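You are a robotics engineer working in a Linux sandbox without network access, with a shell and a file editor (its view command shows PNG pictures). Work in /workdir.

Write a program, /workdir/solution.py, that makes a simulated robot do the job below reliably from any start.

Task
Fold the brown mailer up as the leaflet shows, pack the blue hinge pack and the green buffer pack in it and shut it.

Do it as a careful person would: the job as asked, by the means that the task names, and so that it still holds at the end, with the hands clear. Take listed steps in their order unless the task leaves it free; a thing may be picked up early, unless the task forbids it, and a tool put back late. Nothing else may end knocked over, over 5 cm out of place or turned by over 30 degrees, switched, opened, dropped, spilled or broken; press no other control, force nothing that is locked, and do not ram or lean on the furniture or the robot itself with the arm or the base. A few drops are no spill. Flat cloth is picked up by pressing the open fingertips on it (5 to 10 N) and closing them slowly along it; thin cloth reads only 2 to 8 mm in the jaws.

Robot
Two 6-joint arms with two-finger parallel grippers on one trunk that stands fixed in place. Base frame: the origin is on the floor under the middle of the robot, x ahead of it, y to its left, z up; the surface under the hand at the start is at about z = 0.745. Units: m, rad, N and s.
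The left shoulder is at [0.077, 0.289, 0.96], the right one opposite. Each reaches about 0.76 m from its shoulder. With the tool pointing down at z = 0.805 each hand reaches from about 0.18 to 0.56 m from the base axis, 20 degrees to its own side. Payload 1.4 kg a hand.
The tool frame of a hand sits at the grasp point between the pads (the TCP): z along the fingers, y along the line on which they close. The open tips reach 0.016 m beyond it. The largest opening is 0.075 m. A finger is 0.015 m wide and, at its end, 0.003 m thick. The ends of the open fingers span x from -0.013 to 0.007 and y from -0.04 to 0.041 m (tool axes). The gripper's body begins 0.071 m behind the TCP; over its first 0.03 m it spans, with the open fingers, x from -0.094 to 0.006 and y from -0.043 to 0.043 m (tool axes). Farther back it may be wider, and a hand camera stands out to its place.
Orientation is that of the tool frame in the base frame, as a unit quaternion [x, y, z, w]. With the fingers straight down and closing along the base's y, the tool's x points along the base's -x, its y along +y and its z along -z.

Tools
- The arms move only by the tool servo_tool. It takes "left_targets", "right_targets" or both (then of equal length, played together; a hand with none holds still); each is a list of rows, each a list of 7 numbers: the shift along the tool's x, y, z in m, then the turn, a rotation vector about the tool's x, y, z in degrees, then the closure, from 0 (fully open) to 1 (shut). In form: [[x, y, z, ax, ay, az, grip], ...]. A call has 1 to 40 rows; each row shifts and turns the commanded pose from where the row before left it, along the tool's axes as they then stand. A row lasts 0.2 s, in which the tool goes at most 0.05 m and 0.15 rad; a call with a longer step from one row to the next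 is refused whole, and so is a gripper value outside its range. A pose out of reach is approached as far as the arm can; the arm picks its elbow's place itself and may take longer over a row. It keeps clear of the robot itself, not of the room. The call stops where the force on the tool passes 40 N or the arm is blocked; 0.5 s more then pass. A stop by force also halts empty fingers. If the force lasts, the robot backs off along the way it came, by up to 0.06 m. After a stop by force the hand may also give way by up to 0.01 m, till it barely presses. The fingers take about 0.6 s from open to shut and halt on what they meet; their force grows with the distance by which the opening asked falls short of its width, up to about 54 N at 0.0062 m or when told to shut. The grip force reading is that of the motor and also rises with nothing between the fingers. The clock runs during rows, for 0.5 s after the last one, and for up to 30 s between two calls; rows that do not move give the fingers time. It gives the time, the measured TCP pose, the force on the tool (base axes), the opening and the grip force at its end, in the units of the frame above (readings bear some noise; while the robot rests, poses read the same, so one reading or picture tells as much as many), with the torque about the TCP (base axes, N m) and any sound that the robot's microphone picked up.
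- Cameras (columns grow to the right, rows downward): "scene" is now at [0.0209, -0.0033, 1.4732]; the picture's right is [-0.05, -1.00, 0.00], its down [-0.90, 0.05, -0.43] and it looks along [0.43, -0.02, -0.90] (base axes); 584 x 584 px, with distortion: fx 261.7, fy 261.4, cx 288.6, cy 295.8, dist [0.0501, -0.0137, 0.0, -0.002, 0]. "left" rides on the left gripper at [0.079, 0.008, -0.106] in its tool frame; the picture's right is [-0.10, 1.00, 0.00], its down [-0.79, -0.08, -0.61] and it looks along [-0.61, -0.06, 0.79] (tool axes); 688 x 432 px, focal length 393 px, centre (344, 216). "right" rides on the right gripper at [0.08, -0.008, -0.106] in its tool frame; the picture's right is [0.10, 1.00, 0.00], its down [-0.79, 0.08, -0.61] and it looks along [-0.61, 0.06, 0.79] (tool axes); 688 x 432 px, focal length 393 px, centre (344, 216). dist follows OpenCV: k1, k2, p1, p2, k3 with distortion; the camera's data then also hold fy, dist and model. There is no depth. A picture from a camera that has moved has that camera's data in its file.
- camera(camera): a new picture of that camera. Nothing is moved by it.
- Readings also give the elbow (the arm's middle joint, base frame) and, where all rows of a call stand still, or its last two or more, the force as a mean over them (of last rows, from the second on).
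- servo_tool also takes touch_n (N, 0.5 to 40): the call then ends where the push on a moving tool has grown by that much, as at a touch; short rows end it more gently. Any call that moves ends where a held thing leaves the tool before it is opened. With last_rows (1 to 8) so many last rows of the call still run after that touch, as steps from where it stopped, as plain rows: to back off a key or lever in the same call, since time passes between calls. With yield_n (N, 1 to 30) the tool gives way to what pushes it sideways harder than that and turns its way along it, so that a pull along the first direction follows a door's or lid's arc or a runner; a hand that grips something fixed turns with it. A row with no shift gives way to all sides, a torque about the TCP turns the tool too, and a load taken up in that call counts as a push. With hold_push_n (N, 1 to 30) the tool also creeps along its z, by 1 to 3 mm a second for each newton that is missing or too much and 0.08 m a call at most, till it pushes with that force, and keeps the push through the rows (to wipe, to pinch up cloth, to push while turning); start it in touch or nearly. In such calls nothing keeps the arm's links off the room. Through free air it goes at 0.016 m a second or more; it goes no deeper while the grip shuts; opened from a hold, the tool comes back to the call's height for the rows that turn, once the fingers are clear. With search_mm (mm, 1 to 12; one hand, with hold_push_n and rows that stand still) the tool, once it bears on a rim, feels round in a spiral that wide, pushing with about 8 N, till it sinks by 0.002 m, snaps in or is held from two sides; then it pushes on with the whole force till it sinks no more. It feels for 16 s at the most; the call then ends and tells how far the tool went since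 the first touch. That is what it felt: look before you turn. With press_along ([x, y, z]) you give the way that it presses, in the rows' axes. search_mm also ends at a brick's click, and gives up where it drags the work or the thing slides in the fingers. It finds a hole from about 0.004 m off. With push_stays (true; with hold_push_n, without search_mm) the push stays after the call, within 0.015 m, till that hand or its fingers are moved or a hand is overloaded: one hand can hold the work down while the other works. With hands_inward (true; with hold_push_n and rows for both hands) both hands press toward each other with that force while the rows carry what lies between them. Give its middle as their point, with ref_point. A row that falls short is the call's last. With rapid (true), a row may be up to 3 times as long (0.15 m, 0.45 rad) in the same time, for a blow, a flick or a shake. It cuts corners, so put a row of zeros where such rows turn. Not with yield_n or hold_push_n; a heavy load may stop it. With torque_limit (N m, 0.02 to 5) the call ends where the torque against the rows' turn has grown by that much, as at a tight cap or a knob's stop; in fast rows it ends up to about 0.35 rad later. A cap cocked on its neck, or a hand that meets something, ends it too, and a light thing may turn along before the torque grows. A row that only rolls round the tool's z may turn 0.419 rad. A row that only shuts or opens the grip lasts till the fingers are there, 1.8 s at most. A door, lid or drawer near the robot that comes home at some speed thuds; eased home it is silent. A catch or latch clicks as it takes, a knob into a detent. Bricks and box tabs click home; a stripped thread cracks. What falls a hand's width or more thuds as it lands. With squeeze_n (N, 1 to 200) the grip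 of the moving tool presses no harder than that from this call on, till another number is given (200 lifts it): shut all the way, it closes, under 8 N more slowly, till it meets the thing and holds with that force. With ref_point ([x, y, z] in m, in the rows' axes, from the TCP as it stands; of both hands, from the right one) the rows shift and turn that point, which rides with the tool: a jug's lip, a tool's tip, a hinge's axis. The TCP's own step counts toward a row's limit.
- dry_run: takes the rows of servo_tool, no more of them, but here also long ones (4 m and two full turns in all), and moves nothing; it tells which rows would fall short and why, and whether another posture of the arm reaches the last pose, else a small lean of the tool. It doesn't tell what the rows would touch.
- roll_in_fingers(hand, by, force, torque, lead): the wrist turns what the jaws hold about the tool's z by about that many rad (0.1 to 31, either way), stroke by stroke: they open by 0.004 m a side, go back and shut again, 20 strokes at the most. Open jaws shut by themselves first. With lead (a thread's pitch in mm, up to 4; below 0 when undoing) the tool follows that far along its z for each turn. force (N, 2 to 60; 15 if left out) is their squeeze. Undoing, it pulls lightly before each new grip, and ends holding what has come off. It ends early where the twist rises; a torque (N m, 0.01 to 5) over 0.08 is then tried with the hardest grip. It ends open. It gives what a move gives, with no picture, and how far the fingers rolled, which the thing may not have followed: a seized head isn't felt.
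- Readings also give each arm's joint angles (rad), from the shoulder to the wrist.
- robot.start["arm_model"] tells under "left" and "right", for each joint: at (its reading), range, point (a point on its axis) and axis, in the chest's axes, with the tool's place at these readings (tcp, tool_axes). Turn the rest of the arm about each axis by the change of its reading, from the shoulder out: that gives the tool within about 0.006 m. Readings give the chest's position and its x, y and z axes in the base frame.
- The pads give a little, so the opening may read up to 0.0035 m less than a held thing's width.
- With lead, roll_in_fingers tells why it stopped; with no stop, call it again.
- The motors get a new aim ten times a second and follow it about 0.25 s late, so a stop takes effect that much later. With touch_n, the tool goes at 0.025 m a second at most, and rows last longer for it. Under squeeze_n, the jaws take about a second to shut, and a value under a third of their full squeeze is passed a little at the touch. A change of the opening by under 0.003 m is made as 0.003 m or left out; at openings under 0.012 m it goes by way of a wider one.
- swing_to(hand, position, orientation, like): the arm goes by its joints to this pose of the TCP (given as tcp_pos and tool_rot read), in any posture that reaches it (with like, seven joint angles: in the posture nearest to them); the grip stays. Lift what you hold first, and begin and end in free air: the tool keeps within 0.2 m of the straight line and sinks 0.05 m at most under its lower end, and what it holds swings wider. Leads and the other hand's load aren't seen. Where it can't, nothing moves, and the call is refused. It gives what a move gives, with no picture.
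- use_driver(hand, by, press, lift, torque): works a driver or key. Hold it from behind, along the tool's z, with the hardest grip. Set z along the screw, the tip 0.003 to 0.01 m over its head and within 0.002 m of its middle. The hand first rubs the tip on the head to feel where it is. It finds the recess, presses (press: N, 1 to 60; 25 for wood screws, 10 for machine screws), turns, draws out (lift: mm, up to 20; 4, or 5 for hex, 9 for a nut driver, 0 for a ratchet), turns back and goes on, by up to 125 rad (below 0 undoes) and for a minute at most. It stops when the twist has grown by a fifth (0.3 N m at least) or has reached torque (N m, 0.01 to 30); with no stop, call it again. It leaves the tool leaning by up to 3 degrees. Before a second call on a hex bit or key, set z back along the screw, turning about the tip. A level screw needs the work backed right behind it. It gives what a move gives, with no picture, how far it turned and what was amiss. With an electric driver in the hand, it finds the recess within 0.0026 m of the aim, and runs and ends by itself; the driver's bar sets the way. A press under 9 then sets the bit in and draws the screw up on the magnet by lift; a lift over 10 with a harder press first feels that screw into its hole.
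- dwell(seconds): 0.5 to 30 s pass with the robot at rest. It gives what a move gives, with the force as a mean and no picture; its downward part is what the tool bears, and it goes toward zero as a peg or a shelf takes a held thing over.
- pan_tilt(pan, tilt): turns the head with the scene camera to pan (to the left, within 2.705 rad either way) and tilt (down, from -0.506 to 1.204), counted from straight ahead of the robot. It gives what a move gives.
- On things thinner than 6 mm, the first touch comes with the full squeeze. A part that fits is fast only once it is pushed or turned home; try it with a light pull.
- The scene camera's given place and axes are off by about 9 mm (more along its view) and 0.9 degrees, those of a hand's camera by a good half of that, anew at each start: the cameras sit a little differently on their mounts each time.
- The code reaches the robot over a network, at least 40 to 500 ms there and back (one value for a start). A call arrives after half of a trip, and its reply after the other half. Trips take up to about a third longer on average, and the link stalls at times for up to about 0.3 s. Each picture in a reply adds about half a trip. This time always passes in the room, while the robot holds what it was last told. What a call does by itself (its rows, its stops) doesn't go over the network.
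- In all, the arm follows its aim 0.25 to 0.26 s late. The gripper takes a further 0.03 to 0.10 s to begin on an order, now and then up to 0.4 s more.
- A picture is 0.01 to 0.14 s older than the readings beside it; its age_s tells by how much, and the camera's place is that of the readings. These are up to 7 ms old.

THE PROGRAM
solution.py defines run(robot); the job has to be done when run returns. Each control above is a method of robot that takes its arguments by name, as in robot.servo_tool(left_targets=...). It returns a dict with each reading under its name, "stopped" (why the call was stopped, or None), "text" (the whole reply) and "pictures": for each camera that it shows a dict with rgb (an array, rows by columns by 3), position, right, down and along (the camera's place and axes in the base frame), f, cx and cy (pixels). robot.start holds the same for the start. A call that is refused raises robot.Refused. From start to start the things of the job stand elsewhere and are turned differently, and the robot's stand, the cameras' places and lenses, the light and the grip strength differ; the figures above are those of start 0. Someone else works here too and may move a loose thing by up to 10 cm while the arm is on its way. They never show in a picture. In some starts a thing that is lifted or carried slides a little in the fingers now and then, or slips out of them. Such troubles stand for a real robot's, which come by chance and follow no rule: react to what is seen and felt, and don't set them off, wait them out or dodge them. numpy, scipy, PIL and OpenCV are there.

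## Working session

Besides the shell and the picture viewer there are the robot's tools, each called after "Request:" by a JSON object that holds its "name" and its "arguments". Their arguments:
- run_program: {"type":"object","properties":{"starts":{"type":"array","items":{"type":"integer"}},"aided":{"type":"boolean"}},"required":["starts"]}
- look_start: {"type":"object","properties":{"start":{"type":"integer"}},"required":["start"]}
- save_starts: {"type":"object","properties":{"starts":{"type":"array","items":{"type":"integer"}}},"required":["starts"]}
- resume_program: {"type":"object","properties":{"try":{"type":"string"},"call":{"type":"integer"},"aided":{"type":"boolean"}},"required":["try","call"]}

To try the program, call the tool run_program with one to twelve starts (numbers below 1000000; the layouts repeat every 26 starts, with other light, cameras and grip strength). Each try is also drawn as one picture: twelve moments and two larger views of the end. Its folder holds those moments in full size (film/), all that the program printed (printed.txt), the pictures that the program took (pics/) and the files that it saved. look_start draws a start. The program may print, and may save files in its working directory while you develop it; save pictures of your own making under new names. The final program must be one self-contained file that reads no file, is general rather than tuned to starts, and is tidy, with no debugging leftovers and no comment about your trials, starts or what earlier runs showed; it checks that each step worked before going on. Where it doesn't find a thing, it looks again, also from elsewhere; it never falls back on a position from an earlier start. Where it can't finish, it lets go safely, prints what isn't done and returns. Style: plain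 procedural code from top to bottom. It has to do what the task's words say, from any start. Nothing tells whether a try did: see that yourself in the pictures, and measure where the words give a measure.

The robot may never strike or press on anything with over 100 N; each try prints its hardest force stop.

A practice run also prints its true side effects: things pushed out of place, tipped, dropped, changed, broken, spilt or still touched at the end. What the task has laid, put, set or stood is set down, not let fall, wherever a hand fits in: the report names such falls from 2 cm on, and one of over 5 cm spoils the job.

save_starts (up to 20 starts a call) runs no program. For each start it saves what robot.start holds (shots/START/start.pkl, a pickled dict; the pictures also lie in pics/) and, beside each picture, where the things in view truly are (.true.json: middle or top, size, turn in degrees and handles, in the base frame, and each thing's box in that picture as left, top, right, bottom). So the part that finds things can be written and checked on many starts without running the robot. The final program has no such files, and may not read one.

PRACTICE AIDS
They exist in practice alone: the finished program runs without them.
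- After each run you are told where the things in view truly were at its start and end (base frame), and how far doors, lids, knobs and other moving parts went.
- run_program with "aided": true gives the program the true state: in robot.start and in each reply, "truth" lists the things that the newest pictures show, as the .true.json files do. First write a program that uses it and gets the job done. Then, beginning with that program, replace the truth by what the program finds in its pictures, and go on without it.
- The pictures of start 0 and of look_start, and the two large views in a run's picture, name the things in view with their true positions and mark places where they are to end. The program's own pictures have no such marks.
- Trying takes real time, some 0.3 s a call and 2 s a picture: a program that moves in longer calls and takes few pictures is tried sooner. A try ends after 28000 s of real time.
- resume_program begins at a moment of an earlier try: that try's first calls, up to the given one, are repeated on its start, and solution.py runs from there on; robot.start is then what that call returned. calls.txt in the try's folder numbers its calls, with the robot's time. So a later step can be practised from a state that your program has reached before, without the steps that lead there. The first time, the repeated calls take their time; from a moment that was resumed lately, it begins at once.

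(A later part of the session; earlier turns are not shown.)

```bash
cd /workdir; cat dev/st.py; echo ------; cat dev/lid.py; echo -----; for i in 14 15 16 17 18; do echo "# e$i"; cat dev/e$i.py; done; cat dev/off.py dev/reh.py dev/chk.py
```

```text
def wh(h): p=where(h)[0]; return p*[1,SIDE[h],1]
def whR(h): R=where(h)[1]; return R if h=='left' else MIR@R@MIR
def reach(h,way,**kw): go(h,way,**kw)
def stow(h):
    move(**{h:park(h)}); a=S.arm[h]; p,R=where(h); p0,R0=tip_of(h,a.q); e=np.linalg.norm(p-p0),np.degrees(np.linalg.norm(logr(R@R0.T)))
    if e[0]>3 or e[1]>1:
        print('  RESYNC',h,np.array(e)); a.q=joints(h); a.cmd=fk(h,a.q+LAG*a.way-SAG)[:2]; a.aim=where(h); move(**{h:park(h)})
def hold(h,x,y,R=att(-90,30),F=14,g=1):
    reach(h,[W((x,y,130),R,g),W((x,y,14))]); go(h,[W((x,y,3)),W((x,y,3),F=(0,0,-F))],v=4)
def unhold(h):
    p=wh(h); go(h,[W(p),W(p+[0,10,130])]); stow(h)
def slot(sx,th,al,be,r,s,g=None,F=(0,0,0)):
    rho=V(sx*cos(th),0,sin(th)); u=V(0,1,0)*cos(al)+V(-sx*sin(th),0,cos(th))*sin(al); z=-(u*cos(be)+rho*sin(be)); x=u*sin(be)-rho*cos(be)
    return W(V(sx*66.5,105,1.5)+rho*r+u*s,np.column_stack([x,np.cross(z,x),z]),g,F)
def flick(h,edge,az,r,turn=0,lean=20,over=25,rise=45):
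    """edge: a point on the free edge; az: the way to the hinge. Returns P(d,z), the waypoint position for the working finger d mm in from the edge."""
    R=att(az,lean,turn); d=V(cos(az),sin(az),0); f=R[:,1]*37.5*np.sign(R[:,1]@d); P=lambda s,z:V(*edge,z)+d*s+f
    reach(h,[W(P(-4,max(50,wh(h)[2]-40)),R,0),W(P(-4,12))]); go(h,[W(P(-4,1)),W(P(-4,1),F=(0,0,-2.5))],v=4)
    z0=(wh(h)-f)[2]
    go(h,[W(P(-2,z0),F=(0,0,-2)),W(P(over,z0),F=(0,0,-1.5))],v=4); dwell(1)
    go(h,W(P(r-(r-over)*cos(rise),z0+r*sin(rise))),v=100,rapid=True); dwell(0.5)
    print('flick',h,edge,'z0 %.1f'%z0,'err',(where(h)[0]-S.arm[h].aim[0])); state()
    return P,z0
def two(way,**kw): return move(left=way,right=M('right',way),**kw)
def shift(dx,dy=0,yaw=0): S.org=S.org+S.Rb@V(dx,dy,0)/1e3; S.Rb=S.Rb@rz(yaw); rebase()
def carried(w,k,dx,yaw): return W(rz(k*yaw)@w[0]+[k*dx,0,0],rz(k*yaw)@w[1])
LOW=np.array([(96,y,z) for y in (-20,20) for z in (-116,-146)]+[(x,y,-83) for x in (6,-94) for y in (-45,45)])
def ear_pose(th,al,dx=0,gap=10):
    p,R,_,_=slot(1,th,al,20,45,38); return W(p+[dx,0,max(0,gap-(LOW@R.T+p)[:,2].min())],R)
def back_wall(h,top=148):
    o=OTHER[h]; n=h[0]+'be'; hold(o,20,30)
    for k in range(5):
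        locate(); P,z0=flick(h,(95,165),-90,60)
        if S.ang[n]>25: break
        go(h,[W(P(-15,45)),W(P(-15,70))])
    go(h,[W(P(60-50*cos(a)+(3 if a>50 else 0),2+50*sin(a))) for a in (50,65,80)]); dwell(1)
    go(h,[W(P(60-50*cos(a),2+50*sin(a))) for a in (60,45)]+[W(P(-10,50)),W(P(-15,80))],tag='ear free'); unhold(o)
    al=35; dx=320-S.org[0]*1e3
    if dx<-20:
        go(h,[slot(1,0,al,0,42,85,0.62),slot(1,0,al,0,42,38)]); go(h,W(g=1),tag='pinch')
        go(h,W(S.arm[h].aim[0]*[1,SIDE[h],1]+[dx,0,0]),v=12,tag='drag'); go(h,W(g=0.62)); shift(dx); state(); locate()
    else: go(h,slot(1,0,al,20,45,85,0.62))
    go(h,slot(1,0,al,20,45,38),tag='in'); go(h,W(g=1),tag='pinch'); dx=420-S.org[0]*1e3
    go(h,[ear_pose(*t) for t in ((20,33,0),(45,25,0,20),(70,15,0,25),(90,5,dx/3,25),(110,0,dx*2/3,20),(130,-8,dx,22),(top,-18,dx,22))],v=10,w=4,tag='top'); shift(dx)
    dwell(28); state()
    go(h,[ear_pose(130,-8,0,22),ear_pose(110,0,0,20),ear_pose(90,5,0,20),ear_pose(75,12,0,15),ear_pose(58,20,0,10)],v=10,w=4,tag='tilted')
def wall(th,be,r,y,g=None,F=(0,0,0),d=(0,0,0)):
    p,R,g,F=slot(-1,th,0,be,r,y-105,g,F); return W(p+d,R,g,F)
def front_wall(h):
    o=OTHER[h]; shot('scene'); locate(); el=47; y=-30; r=34
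    reach(h,[wall(el,90,r,y,0,d=(-45,0,110)),wall(el,90,r,y,d=(-45,0,12))]); go(h,wall(el,90,r,y,d=(0,0,8)),v=8,tag='around')
    go(h,W(g=1),tag='closed'); shot('scene')
    go(o,ear_pose(74,16,0,6),v=10,w=3,tag='lowered')
    p,Ro=S.arm[o].aim; go(o,W(g=0.7)); move(**{o:W(p-Ro[:,2]*70+[0,0,10])},tag='out'); stow(o)
    r=30; dx=408-S.org[0]*1e3; yaw=-np.degrees(logr(S.Rb)[2]); go(h,[carried(wall(a,90,r,y,d=(0,0,2)),k,dx,yaw*SIDE[h]) for a,k in ((60,0),(75,.3),(90,.7),(105,1))],v=10,w=4,tag='top'); shift(dx,0,yaw)
    go(h,[wall(a,90,r,y) for a in (85,58)],v=10,w=4,tag='back'); go(h,W(g=0.7)); go(h,wall(58,90,120,y)); state()
def press_front(h,top=146):
    o=OTHER[h]; hold(o,0,205,F=22); R=att(0,20,-90); y=-40
    P=lambda a,r=50,F=0:W(V(-66.5-r*cos(a)-4.5*sin(a),y,1.5+r*sin(a)-4.5*cos(a)),R,1,V(sin(a),0,cos(a))*F)
    reach(h,[W((-135,y,100),R,1),W((-130,y,45))]); go(h,[P(a,F=a/45) for a in (30,45,60,80,100,120,135,top)],v=10,tag='pressed'); dwell(10); state()
    go(h,[P(130),P(110,55),P(80,60),W((-100,y,120))]); stow(h); unhold(o); shot('scene'); state()
def ear_push(sx,th,al,s=45,r=14,d=4.5):
    p=slot(sx,th,al,0,r,s)[0]; out=V(0,1,0)*sin(al)-V(-sx*sin(th),0,cos(th))*cos(al); k=np.interp(al,(50,110),(0,1))
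    return W(p+d*out,att(-85+10*k,50,-20-25*k) if sx<0 else att(-90+30*k,50,45*k),1)
def ear(h,sx,top=135,wait=3):
    th=S.ang['B' if sx>0 else 'F']; n=h[0]+('be' if sx>0 else 'fe')
    p,R,_,_=ear_push(sx,th,-20,56,18); reach(h,[W(p+[0,70,90],R,1),W(p+[0,35,10]),W(p)])
    go(h,[ear_push(sx,th,a,s,r) for a,s,r in ((0,50,16),(20,47,14),(40,45,14),(60,45,14),(80,45,14),(100,45,14),(120,45,16),(top,45,18))],v=12,tag='ear'); dwell(wait)
    go(h,[ear_push(sx,th,a,45,r) for a,r in ((120,16),(95,14),(65,14))]+[W(ear_push(sx,th,65)[0]+[0,50,40])],v=15)
    go(h,W(wh(h)+[0,20,60]),tag='free')
def ears(h):
    o=OTHER[h]; brace(o); ear(h,-1); ear(h,1); stow(h); unhold(o); shot('scene'); state()
def along(y,z,lean,gap,pitch=28,x=-14): return W(V(x,y,z),rx(-lean)@att(0,pitch),max(0,1-gap/75))
def jaws(inner,outer,**kw):
    """The pose that has the two fingertips at these (y, z)."""
    a,b=V(*inner),V(*outer); d=b-a
    return along(*(a+b)/2,-np.degrees(np.arctan2(d[1],d[0])),np.linalg.norm(d),**kw)
def trail(y,z,lean,gap=75,**kw): return along(y-gap/2*cos(lean),z+gap/2*sin(lean),lean,gap,**kw)
def lead(y,z,lean,gap=75,**kw): return along(y+gap/2*cos(lean),z-gap/2*sin(lean),lean,gap,**kw)
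def clamp(h):
    R=att(-90,50,90); reach(h,[W((0,200,170),att(-90,20,45),0),W((0,92,100),R)]); go(h,[W((0,92,76)),W((0,92,73),F=(0,0,-5))],v=4,tag='on ears')
    go(h,[W((0,92,72),F=(0,0,-12)),W((0,92,68),g=0.68,F=(0,0,-20))],v=0.7,tag='clamped')
def unclamp(h):
    p=wh(h); go(h,[W(p),W(p+[0,10,40]),W((0,200,170),att(-90,20,45))]); stow(h)
def on_chain(O,d,s=37): return 108+68*cos(O)+s*cos(O+d)+3*sin(O+d),1.5+68*sin(O)+s*sin(O+d)-3*cos(O+d)
def roll_up(h):
    go(h,[lead(270,50,52,0),lead(262,18,52,0),lead(235,25,54,0),lead(*on_chain(20,15),56,0)],tag='under')
    go(h,[lead(*on_chain(40,20),58,20),lead(*on_chain(60,22),60,45),lead(*on_chain(80,25),62,62),jaws((86,99),(116,45)),jaws((71,83),(111,42))],v=10,w=4,tag='up')
def tip_on(f,s): return 101-s*cos(f)-1.5*sin(f),69.5-s*sin(f)+1.5*cos(f)
def down(w,f): return w[:3]+(V(0,0,-f),)
def crease_top(h):
    go(h,jaws((67,72),(111,39)),v=10,w=4,tag='level'); go(h,[jaws((66,62),(111,36)),jaws((68,52),(111,32))],v=10,w=4,tag='roll'); dwell(10); state()
def roll_down(h):
    go(h,[jaws(tip_on(32,50),(111,25)),jaws(tip_on(45,56),(111,18)),jaws(tip_on(60,56),(111,15)),jaws(tip_on(72,56),(111,14))],v=8,w=3,tag='roll')
    for w in [jaws(tip_on(80,56),(109.5,12)),along(103,14,0,10)]: go(h,w,v=8,w=3,tag='roll')
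    go(h,W(g=1),tag='pinch'); go(h,along(104.5,14,-6,0),v=4,w=2,tag='upright'); dwell(5)
    go(h,W(g=0.6),tag='open'); go(h,W(wh(h)+[-10,0,100]))
def seat(h):
    go(h,[W((0,103,130),att(0,22,-90),1),W((0,103,85))]); go(h,[W((0,103,73)),W((0,103,72),F=(0,0,-22))],v=4,tag='seat'); dwell(2); go(h,[W((0,103,72)),W((0,103,130))],tag='up')
def brace(h): hold(h,0,42,att(-90,30,-90),g=0.3)
def grip_wall(h):
    reach(h,[along(104.5,130,0,30),along(104.5,45,0,30)]); go(h,W(g=1),tag='wall'); go(h,down(along(104.5,45,0,0),14),v=4,tag='held')
def free_wall(h):
    p=wh(h); go(h,W(p)); go(h,W(g=0.6)); go(h,W(p+[-20,0,100])); stow(h)
def flick2(h,edge,r,top=75):
    """Catches a flat flap's free edge on a fingertip and bends the flap up, so that it stays off the table."""
    R=att(-90,20); P=lambda s,z:V(*edge,z)-V(0,s,0)+R[:,1]*-15
    reach(h,[W(P(-4,max(50,wh(h)[2]-40)),R,0.6),W(P(-4,12))]); go(h,[W(P(-4,1)),W(P(-4,1),F=(0,0,-2.5))],v=4)
    z0=wh(h)[2]-P(0,0)[2]
    go(h,[W(P(-2,z0),F=(0,0,-2)),W(P(25,z0),F=(0,0,-1.5))],v=4); dwell(1)
    go(h,W(P(r-(r-25)*cos(45),z0+r*sin(45))),v=100,rapid=True); dwell(0.5)
    print('flick',h,edge,'z0 %.1f'%z0,'err',(where(h)[0]-S.arm[h].aim[0])); state()
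    go(h,[W(P(r-(r-12)*cos(a),2+(r-11)*sin(a))) for a in (55,65,top)],v=10,tag='bent'); dwell(2)
    go(h,[W(P(r-(r-10)*cos(a),2+(r-10)*sin(a))) for a in (60,45)]+[W(P(-15,55)),W(P(-25,70))],tag='free')
def strip(O,d,s=42,gap=0): return along(108+68*cos(O)+s*cos(O+d),1.5+68*sin(O)+s*sin(O+d),90-O-d,gap,pitch=25)
def lift_chain(h):
    for k in range(5):
        flick2(h,(0,248),72)
        go(h,[trail(275,50,45,60,pitch=25),trail(266,4,55,60,pitch=25),trail(222,4,55,60,pitch=25)],v=12,tag='scoop'); go(h,W(g=1),tag='pinch')
        if S.r[h+'_opening']>0.001: break
        go(h,[W(g=0.3),trail(275,50,45,60,pitch=25)])
    go(h,[strip(*t) for t in ((15,28),(30,20),(45,15),(60,12),(80,10))],v=12,w=4,tag='raised'); dwell(5)
    go(h,[strip(*t) for t in ((60,12),(40,12))],v=12,w=4,tag='lowered'); go(h,W(g=0.6))
    go(h,[strip(40,10,95,30),lead(270,90,48,0)],tag='clear')
def ear_again(h,sx,top=158,wait=8):
    R=att(-90,30,-95) if sx<0 else att(-42,40,-90); P=lambda al:W(ear_push(sx,88,al,46,40)[0],R,1)
    reach(h,[W(P(35)[0]+[0,20,70],R,1),P(35)]); go(h,[P(a) for a in (55,75,95,115,135,top)],v=12,tag='ear'); dwell(wait)
    go(h,[P(a) for a in (140,120,100,75)]+[W(P(70)[0]+[0,20,70])],v=15,tag='free')
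def see(): shot('scene'); locate(); state()
def first_side(h):
    o=OTHER[h]; brace(o); lift_chain(h); roll_up(h); unhold(o); state(); clamp(o); crease_top(h); unclamp(o); roll_down(h); stow(h); see(); seat(h); stow(h); see()
def second_side(h):
    o=OTHER[h]; grip_wall(o); ear_again(h,-1); ear_again(h,1); lift_chain(h); roll_up(h); crease_top(h); roll_down(h); stow(h); free_wall(o); see(); seat(h); stow(h); see()
------
def lid_frame(L): return ry(-L),V(66.5,0,70)
def on_lid(L,p,R,g=None,F=(0,0,0)):
    """p and R are given with the lid upright, p from the middle of its hinge."""
    Q,o=lid_frame(L); return W(o+Q@V(*p),Q@R,g,Q@V(*F))
def tuck_pose(K,g=None,y=62,r=32,L=0,lean=75):
    Q=ry(-K); return on_lid(L,V(0,y,128)+Q@V(0,0,r),Q@att(-90,lean,-90),g)
def wing_pose(w,g=None,r=32,s=78,lean=62): return on_lid(0,V(-r*sin(w),97+r*cos(w),s),att(w-90,lean,w-90),g)
def wing_push(w,L=0,r=34,s=70,gap=40,F=0):
    p,R,g,_=on_lid(L,V(-r*sin(w)+2*cos(w)+gap/2,97+r*cos(w)+2*sin(w),s),att(-90,68,-90),1-gap/75); return W(p,R,g,(0,0,-F))
def straddle(L,K,d=32,e=32,y=0,slack=0):
    """One fingertip d mm down the tuck flap, the other e mm back on the lid."""
    Q,o=lid_frame(L); a=o+Q@(V(0,0,128)+ry(-K)@V(1.5,0,d)); b=o+Q@V(1.5+slack,0,128-e); u=b-a
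    return W((a+b)/2+[0,y,0],att(0,np.degrees(np.arctan2(u[2],u[0])),-90),1-np.linalg.norm(u)/75)
def centre(h,x=420,y=0):
    grip_wall(h); w=along(104.5,45,0,0); go(h,w,v=4)
    S.org=V(x/1e3,y/1e3,S.org[2]); S.Rb=np.eye(3); rebase(); go(h,w,v=12,w=3,tag='centred'); free_wall(h); shot('scene'); locate()
def pack(h,name,y,width):
    shot('scene'); T=truth()[name]; c=S.Rb.T@(V(*T['centre'])-S.org)*1e3; az=(T['yaw']-np.degrees(logr(S.Rb)[2]))%180-90; R=att(az,28,az); c[2]=0
    move(**{h:[W(c+[0,0,110],R,0),W(c+[0,0,35])]}); move(**{h:W(c+[0,0,7])},v=10,tag='at pack'); move(**{h:W(g=1)},squeeze_n=12,tag='grip')
    R=att(0,28); move(**{h:[W(c+[0,0,100]),W((4,y,100),R),W((4,y,30))]},tag='over'); move(**{h:W((4,y,9))},v=5,tag='set')
    move(**{h:W(g=1-(width+9)/75)},squeeze_n=200); move(**{h:W((-15,y,130))}); stow(h)
    shot('scene'); T=truth().get(name); print(name,T and (S.Rb.T@(V(*T['centre'])-S.org)*1e3,T['yaw'],T['tilt']))
def fold_tuck(h,top=110):
    reach(h,[tuck_pose(0,0.4,y=170),tuck_pose(0)]); go(h,W(g=1),tag='tuck')
    go(h,[tuck_pose(k,L=-k/7) for k in (20,40,60,80,top)],v=12,tag='folded'); dwell(8)
    go(h,[tuck_pose(k,L=l) for k,l in ((80,-4),(60,3))],v=12); go(h,W(g=0.5)); go(h,tuck_pose(60,y=170),tag='free')
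def fold_wings(top=95):
    two([wing_pose(0,0.4,r=110),wing_pose(0)]); two(W(g=1),tag='wings')
    two([wing_pose(w) for w in (20,40,60,80,top)],v=12,tag='folded'); dwell(10)
    two([wing_pose(w) for w in (75,55)],v=12); two(W(g=0.6)); two(wing_pose(50,r=105),tag='free')
def enter_wings(top=64):
    p,R,g,_=wing_push(20); two([W(p+[-20,70,10],R,g),W(p+[0,40,0]),W(p+[0,5,0])])
    two([wing_push(w) for w in (40,60,80,100,120)],v=10,tag='pushed'); two(wing_push(120,gap=35))
    two([wing_push(116,L,gap=35,F=L/20) for L in (15,30,45,top)],v=10,w=4,tag='entered'); dwell(15); shot('scene'); state()
    two(wing_push(80,top,gap=46),v=10,tag='eased'); two(W(wing_push(80,top)[0]+[0,80,20]),tag='free'); stow('left'); stow('right'); see()
def enter_tuck(h):
    y=22; st=lambda L,K,F=0:push(straddle(L,K,d=36,y=y),(F,0,-F/3))
    p,R,g,_=on_tuck(20,60,18,58,y); reach(h,[W(p+[-20,60,30],att(0,30,-90),g),W(p+[0,0,12],R)]); go(h,[on_tuck(L,62,a,58,y) for L,a in ((30,15),(42,10),(52,8))],v=8,tag='on')
    for w in (st(54,82,1.5),st(54,100,3),st(55,120,4.5)): go(h,w,v=6,w=4,tag='bent')
    for w in (st(62,118,4.5),st(69,114,4)): go(h,w,v=6,w=3,tag='in')
    go(h,straddle(69,70,y=y),v=6,tag='eased'); go(h,W(wh(h)+[-20,0,50]),tag='free')
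def press_lid(h):
    go(h,[W((-45,25,160),att(0,20,-90),1),W((-45,25,125))]); go(h,[W((-50,25,73)),W((-50,25,71),F=(0,0,-12))],v=5,tag='pressed'); dwell(20)
    go(h,[W((-50,25,72)),W((-50,25,160))],tag='up'); stow(h)
def steady(h):
    w=lambda z:along(105.5,z,35,0,pitch=20,x=-30); reach(h,[along(150,140,35,0,pitch=20,x=-30),w(85)]); go(h,[w(73),down(w(72),22)],v=4,tag='steady')
def unsteady(h):
    p=wh(h); go(h,[W(p),W(p+[0,50,60])]); stow(h)
def push(w,F): return w[:3]+(V(*F),)
def on_tuck(L,K,pitch,gap,y,d=36):
    Q,o=lid_frame(L); R=att(0,pitch,-90); return W(o+Q@(V(0,0,128)+ry(-K)@V(1.5,0,d))+R[:,1]*gap/2+[0,y,0],R,1-gap/75)
def shut():
    fold_tuck('left'); fold_wings(); enter_wings(); steady('right'); enter_tuck('left'); press_lid('left'); unsteady('right'); see()
def wing_squeeze(w,r=36,s=70):
    gap=r*sin(w)+5; return W(V(66.5+1.5-gap/2,97+r*cos(w),70+s),att(-90,68,-90),1-gap/75)
def fold_wing(h,top=153):
    go(h,[wing_pose(0,0.4,r=110),wing_pose(0)]); go(h,W(g=1),tag='wing')
    go(h,[wing_pose(w) for w in (20,40,60,80,100)],v=12,tag='folded'); dwell(5)
    go(h,[wing_pose(w) for w in (75,55)],v=12); go(h,W(g=0.6)); go(h,wing_pose(50,r=105),tag='free')
    p,R,g,_=wing_push(20); go(h,[W(p+[-20,70,10],R,g),W(p+[0,40,0]),W(p+[0,5,0])])
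    go(h,[wing_push(w) for w in (40,60,80,100,120)],v=10,tag='pushed')
    go(h,[wing_squeeze(w) for w in (130,140,top)],v=8,tag='squeezed'); dwell(8); state()
    go(h,[wing_squeeze(135),wing_push(110,gap=44),wing_push(80,gap=46)],v=10,tag='eased'); go(h,W(wing_push(80)[0]+[0,80,20]),tag='free'); stow(h)
def tip_lid(L,s=100,y=30): return on_lid(L,V(5,y,s),ry(L)@att(-104,56,-104),1)
def lower_lid(h):
    go(h,[W(tip_lid(-8)[0]+[10,130,20],tip_lid(0)[1],1),W(tip_lid(-8)[0]+[0,60,0]),tip_lid(-8)])
    for L in (10,25,40,55,70): go(h,tip_lid(L),v=10,tag='lid %d'%L)
    dwell(10); go(h,[tip_lid(L) for L in (55,35)]+[W(tip_lid(35)[0]+[0,90,50])],tag='free')
def on_top(L,pitch,gap,y,F,e=32):
    Q,o=lid_frame(L); R=att(0,pitch,-90); return W(o+Q@V(1.5,y,128-e)-R[:,1]*gap/2,R,1-gap/75,(0,0,-F))
def close_lid(h,y=22):
    go(h,[on_top(72,35,48,y,4),on_top(76,18,55,y,4),on_top(80,0,58,y,4)],v=6,w=4,tag='pivot'); go(h,[on_top(90,0,58,y,4),on_top(91,0,58,y,10)],v=5,tag='pressed'); dwell(25)
    go(h,[on_top(90,0,58,y,0),on_top(80,0,58,y,0)],v=4,tag='eased'); go(h,W(wh(h)+[0,0,90]),tag='up'); stow(h)
-----
# e14
def main(robot):
    resume(robot); h='right'; o='left'; shot('scene'); locate(); grip_wall(o); shot('scene'); locate()
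    ear_again(h,-1); ear_again(h,1); shot('scene'); locate()
    lift_chain(h); roll_up(h); crease_top(h); roll_down(h); stow(h); free_wall(o); shot('scene'); locate(); seat(h); stow(h); shot('scene'); state()
# e15
def main(robot):
    resume(robot); shot('scene'); locate()
    steady('right'); enter_tuck('left'); shot('scene'); state(); press_lid('left'); unsteady('right'); dwell(20); shot('scene'); state()
# e16
def main(robot):
    init(robot); calibrated(); move(left=park('left'),right=park('right'))
    h='left' if S.org[1]<0 else 'right'; o=OTHER[h]
    back_wall(h); front_wall(o); stow(o); see(); press_front(o)
    locate(); ears('left'); locate(); ears('right'); locate()
    h='left' if S.org[1]<0 else 'right'; o=OTHER[h]
    first_side(h); second_side(o); centre(h)
    pack('left','blue hinge pack',36,55); locate(); pack('right','green buffer pack',-38,50); locate(); shut()
# e17
def main(robot):
    resume(robot); h='left'
    go(h,W(g=1),tag='pinch'); dwell(1); state()
    go(h,along(104.5,28,0,0),v=4,w=2,tag='upright')
    go(h,W(g=1),squeeze_n=18,tag='light')
    for f in (8,16,20,25,30): go(h,down(along(104.5,22-f/3,0,0),f),v=4,tag='push %d'%f)
    dwell(2); state()
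    go(h,along(104.5,12,0,0),v=4,tag='relax'); go(h,W(g=0.7),squeeze_n=200,tag='open'); dwell(2); state()
# e18
def main(robot):
    resume(robot); h='right'; close_lid(h); state(); unsteady('left'); see(); dwell(30); shot('scene'); state(); dwell(30); dwell(30); dwell(30); shot('scene'); state()
# offline: exec the library with a perfect robot
import pickle,os,sys,numpy as np
os.chdir('/tmp')
def lib(*names):
    g={}
    exec(''.join(open('/workdir/dev/%s.py'%n).read() for n in names),g); g['print']=print
    st=pickle.load(open('/workdir/shots/0/start.pkl','rb'))
    class Mock:
        start=st
        def servo_tool(s,**kw):
            r=dict(g['S'].r); r['text']=''; r['stopped']=None
            for h in g['HANDS']:
                a=g['S'].arm[h]; r[h+'_joint angles']=np.insert(a.q,2,0); r[h+'_opening']=0.075*(1-a.grip)
                for row in kw.get(h+'_targets',[]):
                    if np.linalg.norm(row[:3])>.05 or np.linalg.norm(row[3:6])>8.5: print('LONG ROW',h,np.round(row,3))
            return r
        def dwell(s,seconds): return s.servo_tool()
    g['init'](Mock()); g['S'].verbose=False
    return g
# offline rehearsal: runs steps with a perfect robot and reports the least distances (plate, other hand, table) per move call
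import sys; sys.path.insert(0,'/workdir/dev')
import numpy as np, off, chk
from scipy.spatial import cKDTree
def dense(G): return np.vstack([np.vstack([x,(x[:,None]+x[None]).reshape(-1,3)/2]) if len(x)<17 else np.vstack([x[:13]*t+x[13:]*(1-t) for t in np.linspace(0,1,9)]) for x in G])
def rehearse(steps,box,yaw=0,ang={},mods=('lib2','vis','cal','st'),lim=(35,50,8)):
    g=off.lib(*mods); S=g['S']; S.org=np.array([*box,745])/1e3; S.Rb=g['rz'](yaw); g['rebase'](); S.ang=dict(ang); trace=[]
    for n in ('shot','locate','state','record'): g[n]=lambda *a,**k:None
    g['move'](left=g['park']('left'),right=g['park']('right'))
    solve0=g['solve']; move0=g['move']
    def solve(h,p,R,q):
        q,e=solve0(h,p,R,q); trace.append((h,q,e)); return q,e
    def move(**kw):
        trace.clear(); q0={h:S.arm[h].q for h in g['HANDS']}; op={h:75*(1-S.arm[h].grip) for h in g['HANDS']}; g['print']=lambda *a:None; r=move0(**kw); w=[999,999,999,0,0]; at=None
        for h,q,e in trace[::2]+trace[-1:]:
            q0[h]=q; C={k:chk.parts(g,k,*g['tip_of'](k,q0[k]),min(op[k],75*(1-S.arm[k].grip)),q0[k]) for k in g['HANDS']}; A=dense(C[h]); Wd=A@S.Rb.T+S.org*1e3
            d=np.linalg.norm(np.maximum(0,np.c_[Wd[:,0]-160,np.abs(Wd[:,2]-848)-18,np.abs(Wd[:,1])-350]),axis=1).min()
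            hh=cKDTree(dense(C[g['OTHER'][h]])).query(A)[0].min(); z=min(x[:,2].min() for x in C[h][10:])
            w=[min(w[0],d),min(w[1],hh),min(w[2],z),max(w[3],e[0]),max(w[4],e[1])]
        if w[0]<lim[0] or w[1]<lim[1] or w[2]<lim[2] or w[3]>2 or w[4]>3: print(box,sys._getframe(2).f_code.co_name,kw.get('tag',''),h,S.arm[h].aim[0].round(),'plate %.0f hands %.0f table %.0f ik %.0f %.0f'%tuple(w))
        return r
    g['solve']=solve; g['move']=move; exec(steps,g)
import sys; sys.path.insert(0,'/workdir/dev')
import numpy as np, off, viz
from scipy.spatial import ConvexHull
def hulls(op):
    return [ConvexHull(g).equations for g in viz.gripper(op)]
def pan_pts():
    out={}
    import cv2
    for n,(_,_,_,poly) in viz.PAN.items():
        P=np.array(poly,float); pts=[]
        for a,b in zip(P,np.roll(P,-1,0)): pts+=[a+(b-a)*t for t in np.arange(0,1,2/np.linalg.norm(b-a))]
        for x in np.arange(P[:,0].min(),P[:,0].max(),4):
            for y in np.arange(P[:,1].min(),P[:,1].max(),4):
                if cv2.pointPolygonTest(P.astype('float32'),(float(x),float(y)),False)>0: pts.append((x,y))
        out[n]=np.c_[np.array(pts),np.zeros(len(pts))]
    return out
PTS=pan_pts()
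def placed(ang):
    T={};out={}
    for n,(par,piv,ax,poly) in viz.PAN.items():
        R,t=T[par] if par else (np.eye(3),np.array([0,0,1.5])); r=viz.rotv(np.r_[ax,0]*np.radians(ang.get(n,0))); p=np.r_[piv,0.]
        T[n]=(R@r,R@(p-r@p)+t); out[n]=PTS[n]@T[n][0].T+T[n][1]
    return out
def clear(p,R,op,ang,lim=12):
    H=hulls(op); res={}
    for n,P in placed(ang).items():
        Q=(P-p)@R; d=[(Q@E[:,:3].T+E[:,3]).max(1).min()-1.5 for E in H]; i=int(np.argmin(d))
        if d[i]<lim: res[n]='%.0f%s'%(d[i],(['tip','f1','f2','f3','f4']*2+['rail','motor','mnt','cam'])[i])
    return res
def clear2(G,ang,lim=12):
    res={}; names=['tip','f1','f2','f3','f4']*2+['rail','motor','mnt','cam','WRIST','WRIST2','ARM']; H=[ConvexHull(x).equations for x in G]
    for n,P in placed(ang).items():
        d=[(P@E[:,:3].T+E[:,3]).max(1).min()-1.5 for E in H]; i=int(np.argmin(d))
        if d[i]<lim: res[n]='%.0f%s'%(d[i],names[i])
    return res
def parts(g,h,p,R,op,q):
    S=g['S']; P,A=g['fk'](h,q,True); P=(P-S.org)@S.Rb*1e3; A=A@S.Rb
    G=[x@R.T+p for x in viz.gripper(op)]; wc=p+R@[-44,0,-182]; d=(P[4]-wc)/np.linalg.norm(P[4]-wc)
    return G+[viz.cyl(wc+d*30,wc+d*88,31),viz.cyl(P[3]-A[3]*35,P[3]+A[3]*35,31),viz.cyl(P[3],P[2],28)]
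def check(g,h,wps,angs=None,box=(375,0),yaw=0,show=True,labels=None,q0=None):
    S=g['S']; S.org=np.array([box[0],box[1],745])/1e3; S.Rb=g['rz'](yaw); q=g['QMID'].copy() if q0 is None else q0; op=75; worst=[0,0,999,999]; prev=None
    for i,w in enumerate(wps):
        p,R,gr,_=g['M'](h,w); p=np.array(p,float); op=op if gr is None else 75*(1-gr)
        if R is None: R=prev[1]
        if prev is None: prev=(p,g['DOWN'])
        for t in (.25,.5,.75,1): q,e=g['solve'](h,prev[0]+(p-prev[0])*t,prev[1]@g['rotv'](t*g['logr'](prev[1].T@R)),q)
        prev=(p,R); G=parts(g,h,p,R,op,q); z=[x[:,2].min() for x in G]
        Wd=np.vstack([np.vstack([x,(x[:,None]+x[None]).reshape(-1,3)/2]) for x in G])@S.Rb.T+S.org*1e3
        d=np.maximum(np.maximum(Wd[:,0]-160,np.abs(Wd[:,2]-848)-18),np.abs(Wd[:,1])-350).min()
        worst=[max(worst[0],e[0]),max(worst[1],e[1]),min(worst[2],min(z[10:])),min(worst[3],d)]
        if show: print(labels[i] if labels else i,p.round(0),'err %.0f %.0f'%e,'q',np.degrees(q).round(0),'z fing %.0f body %.0f'%(min(z[:10]),min(z[10:])),'plate %.0f'%d,clear2(G,angs if isinstance(angs,dict) else angs[i]) if angs else '')
    return np.round(worst)
```

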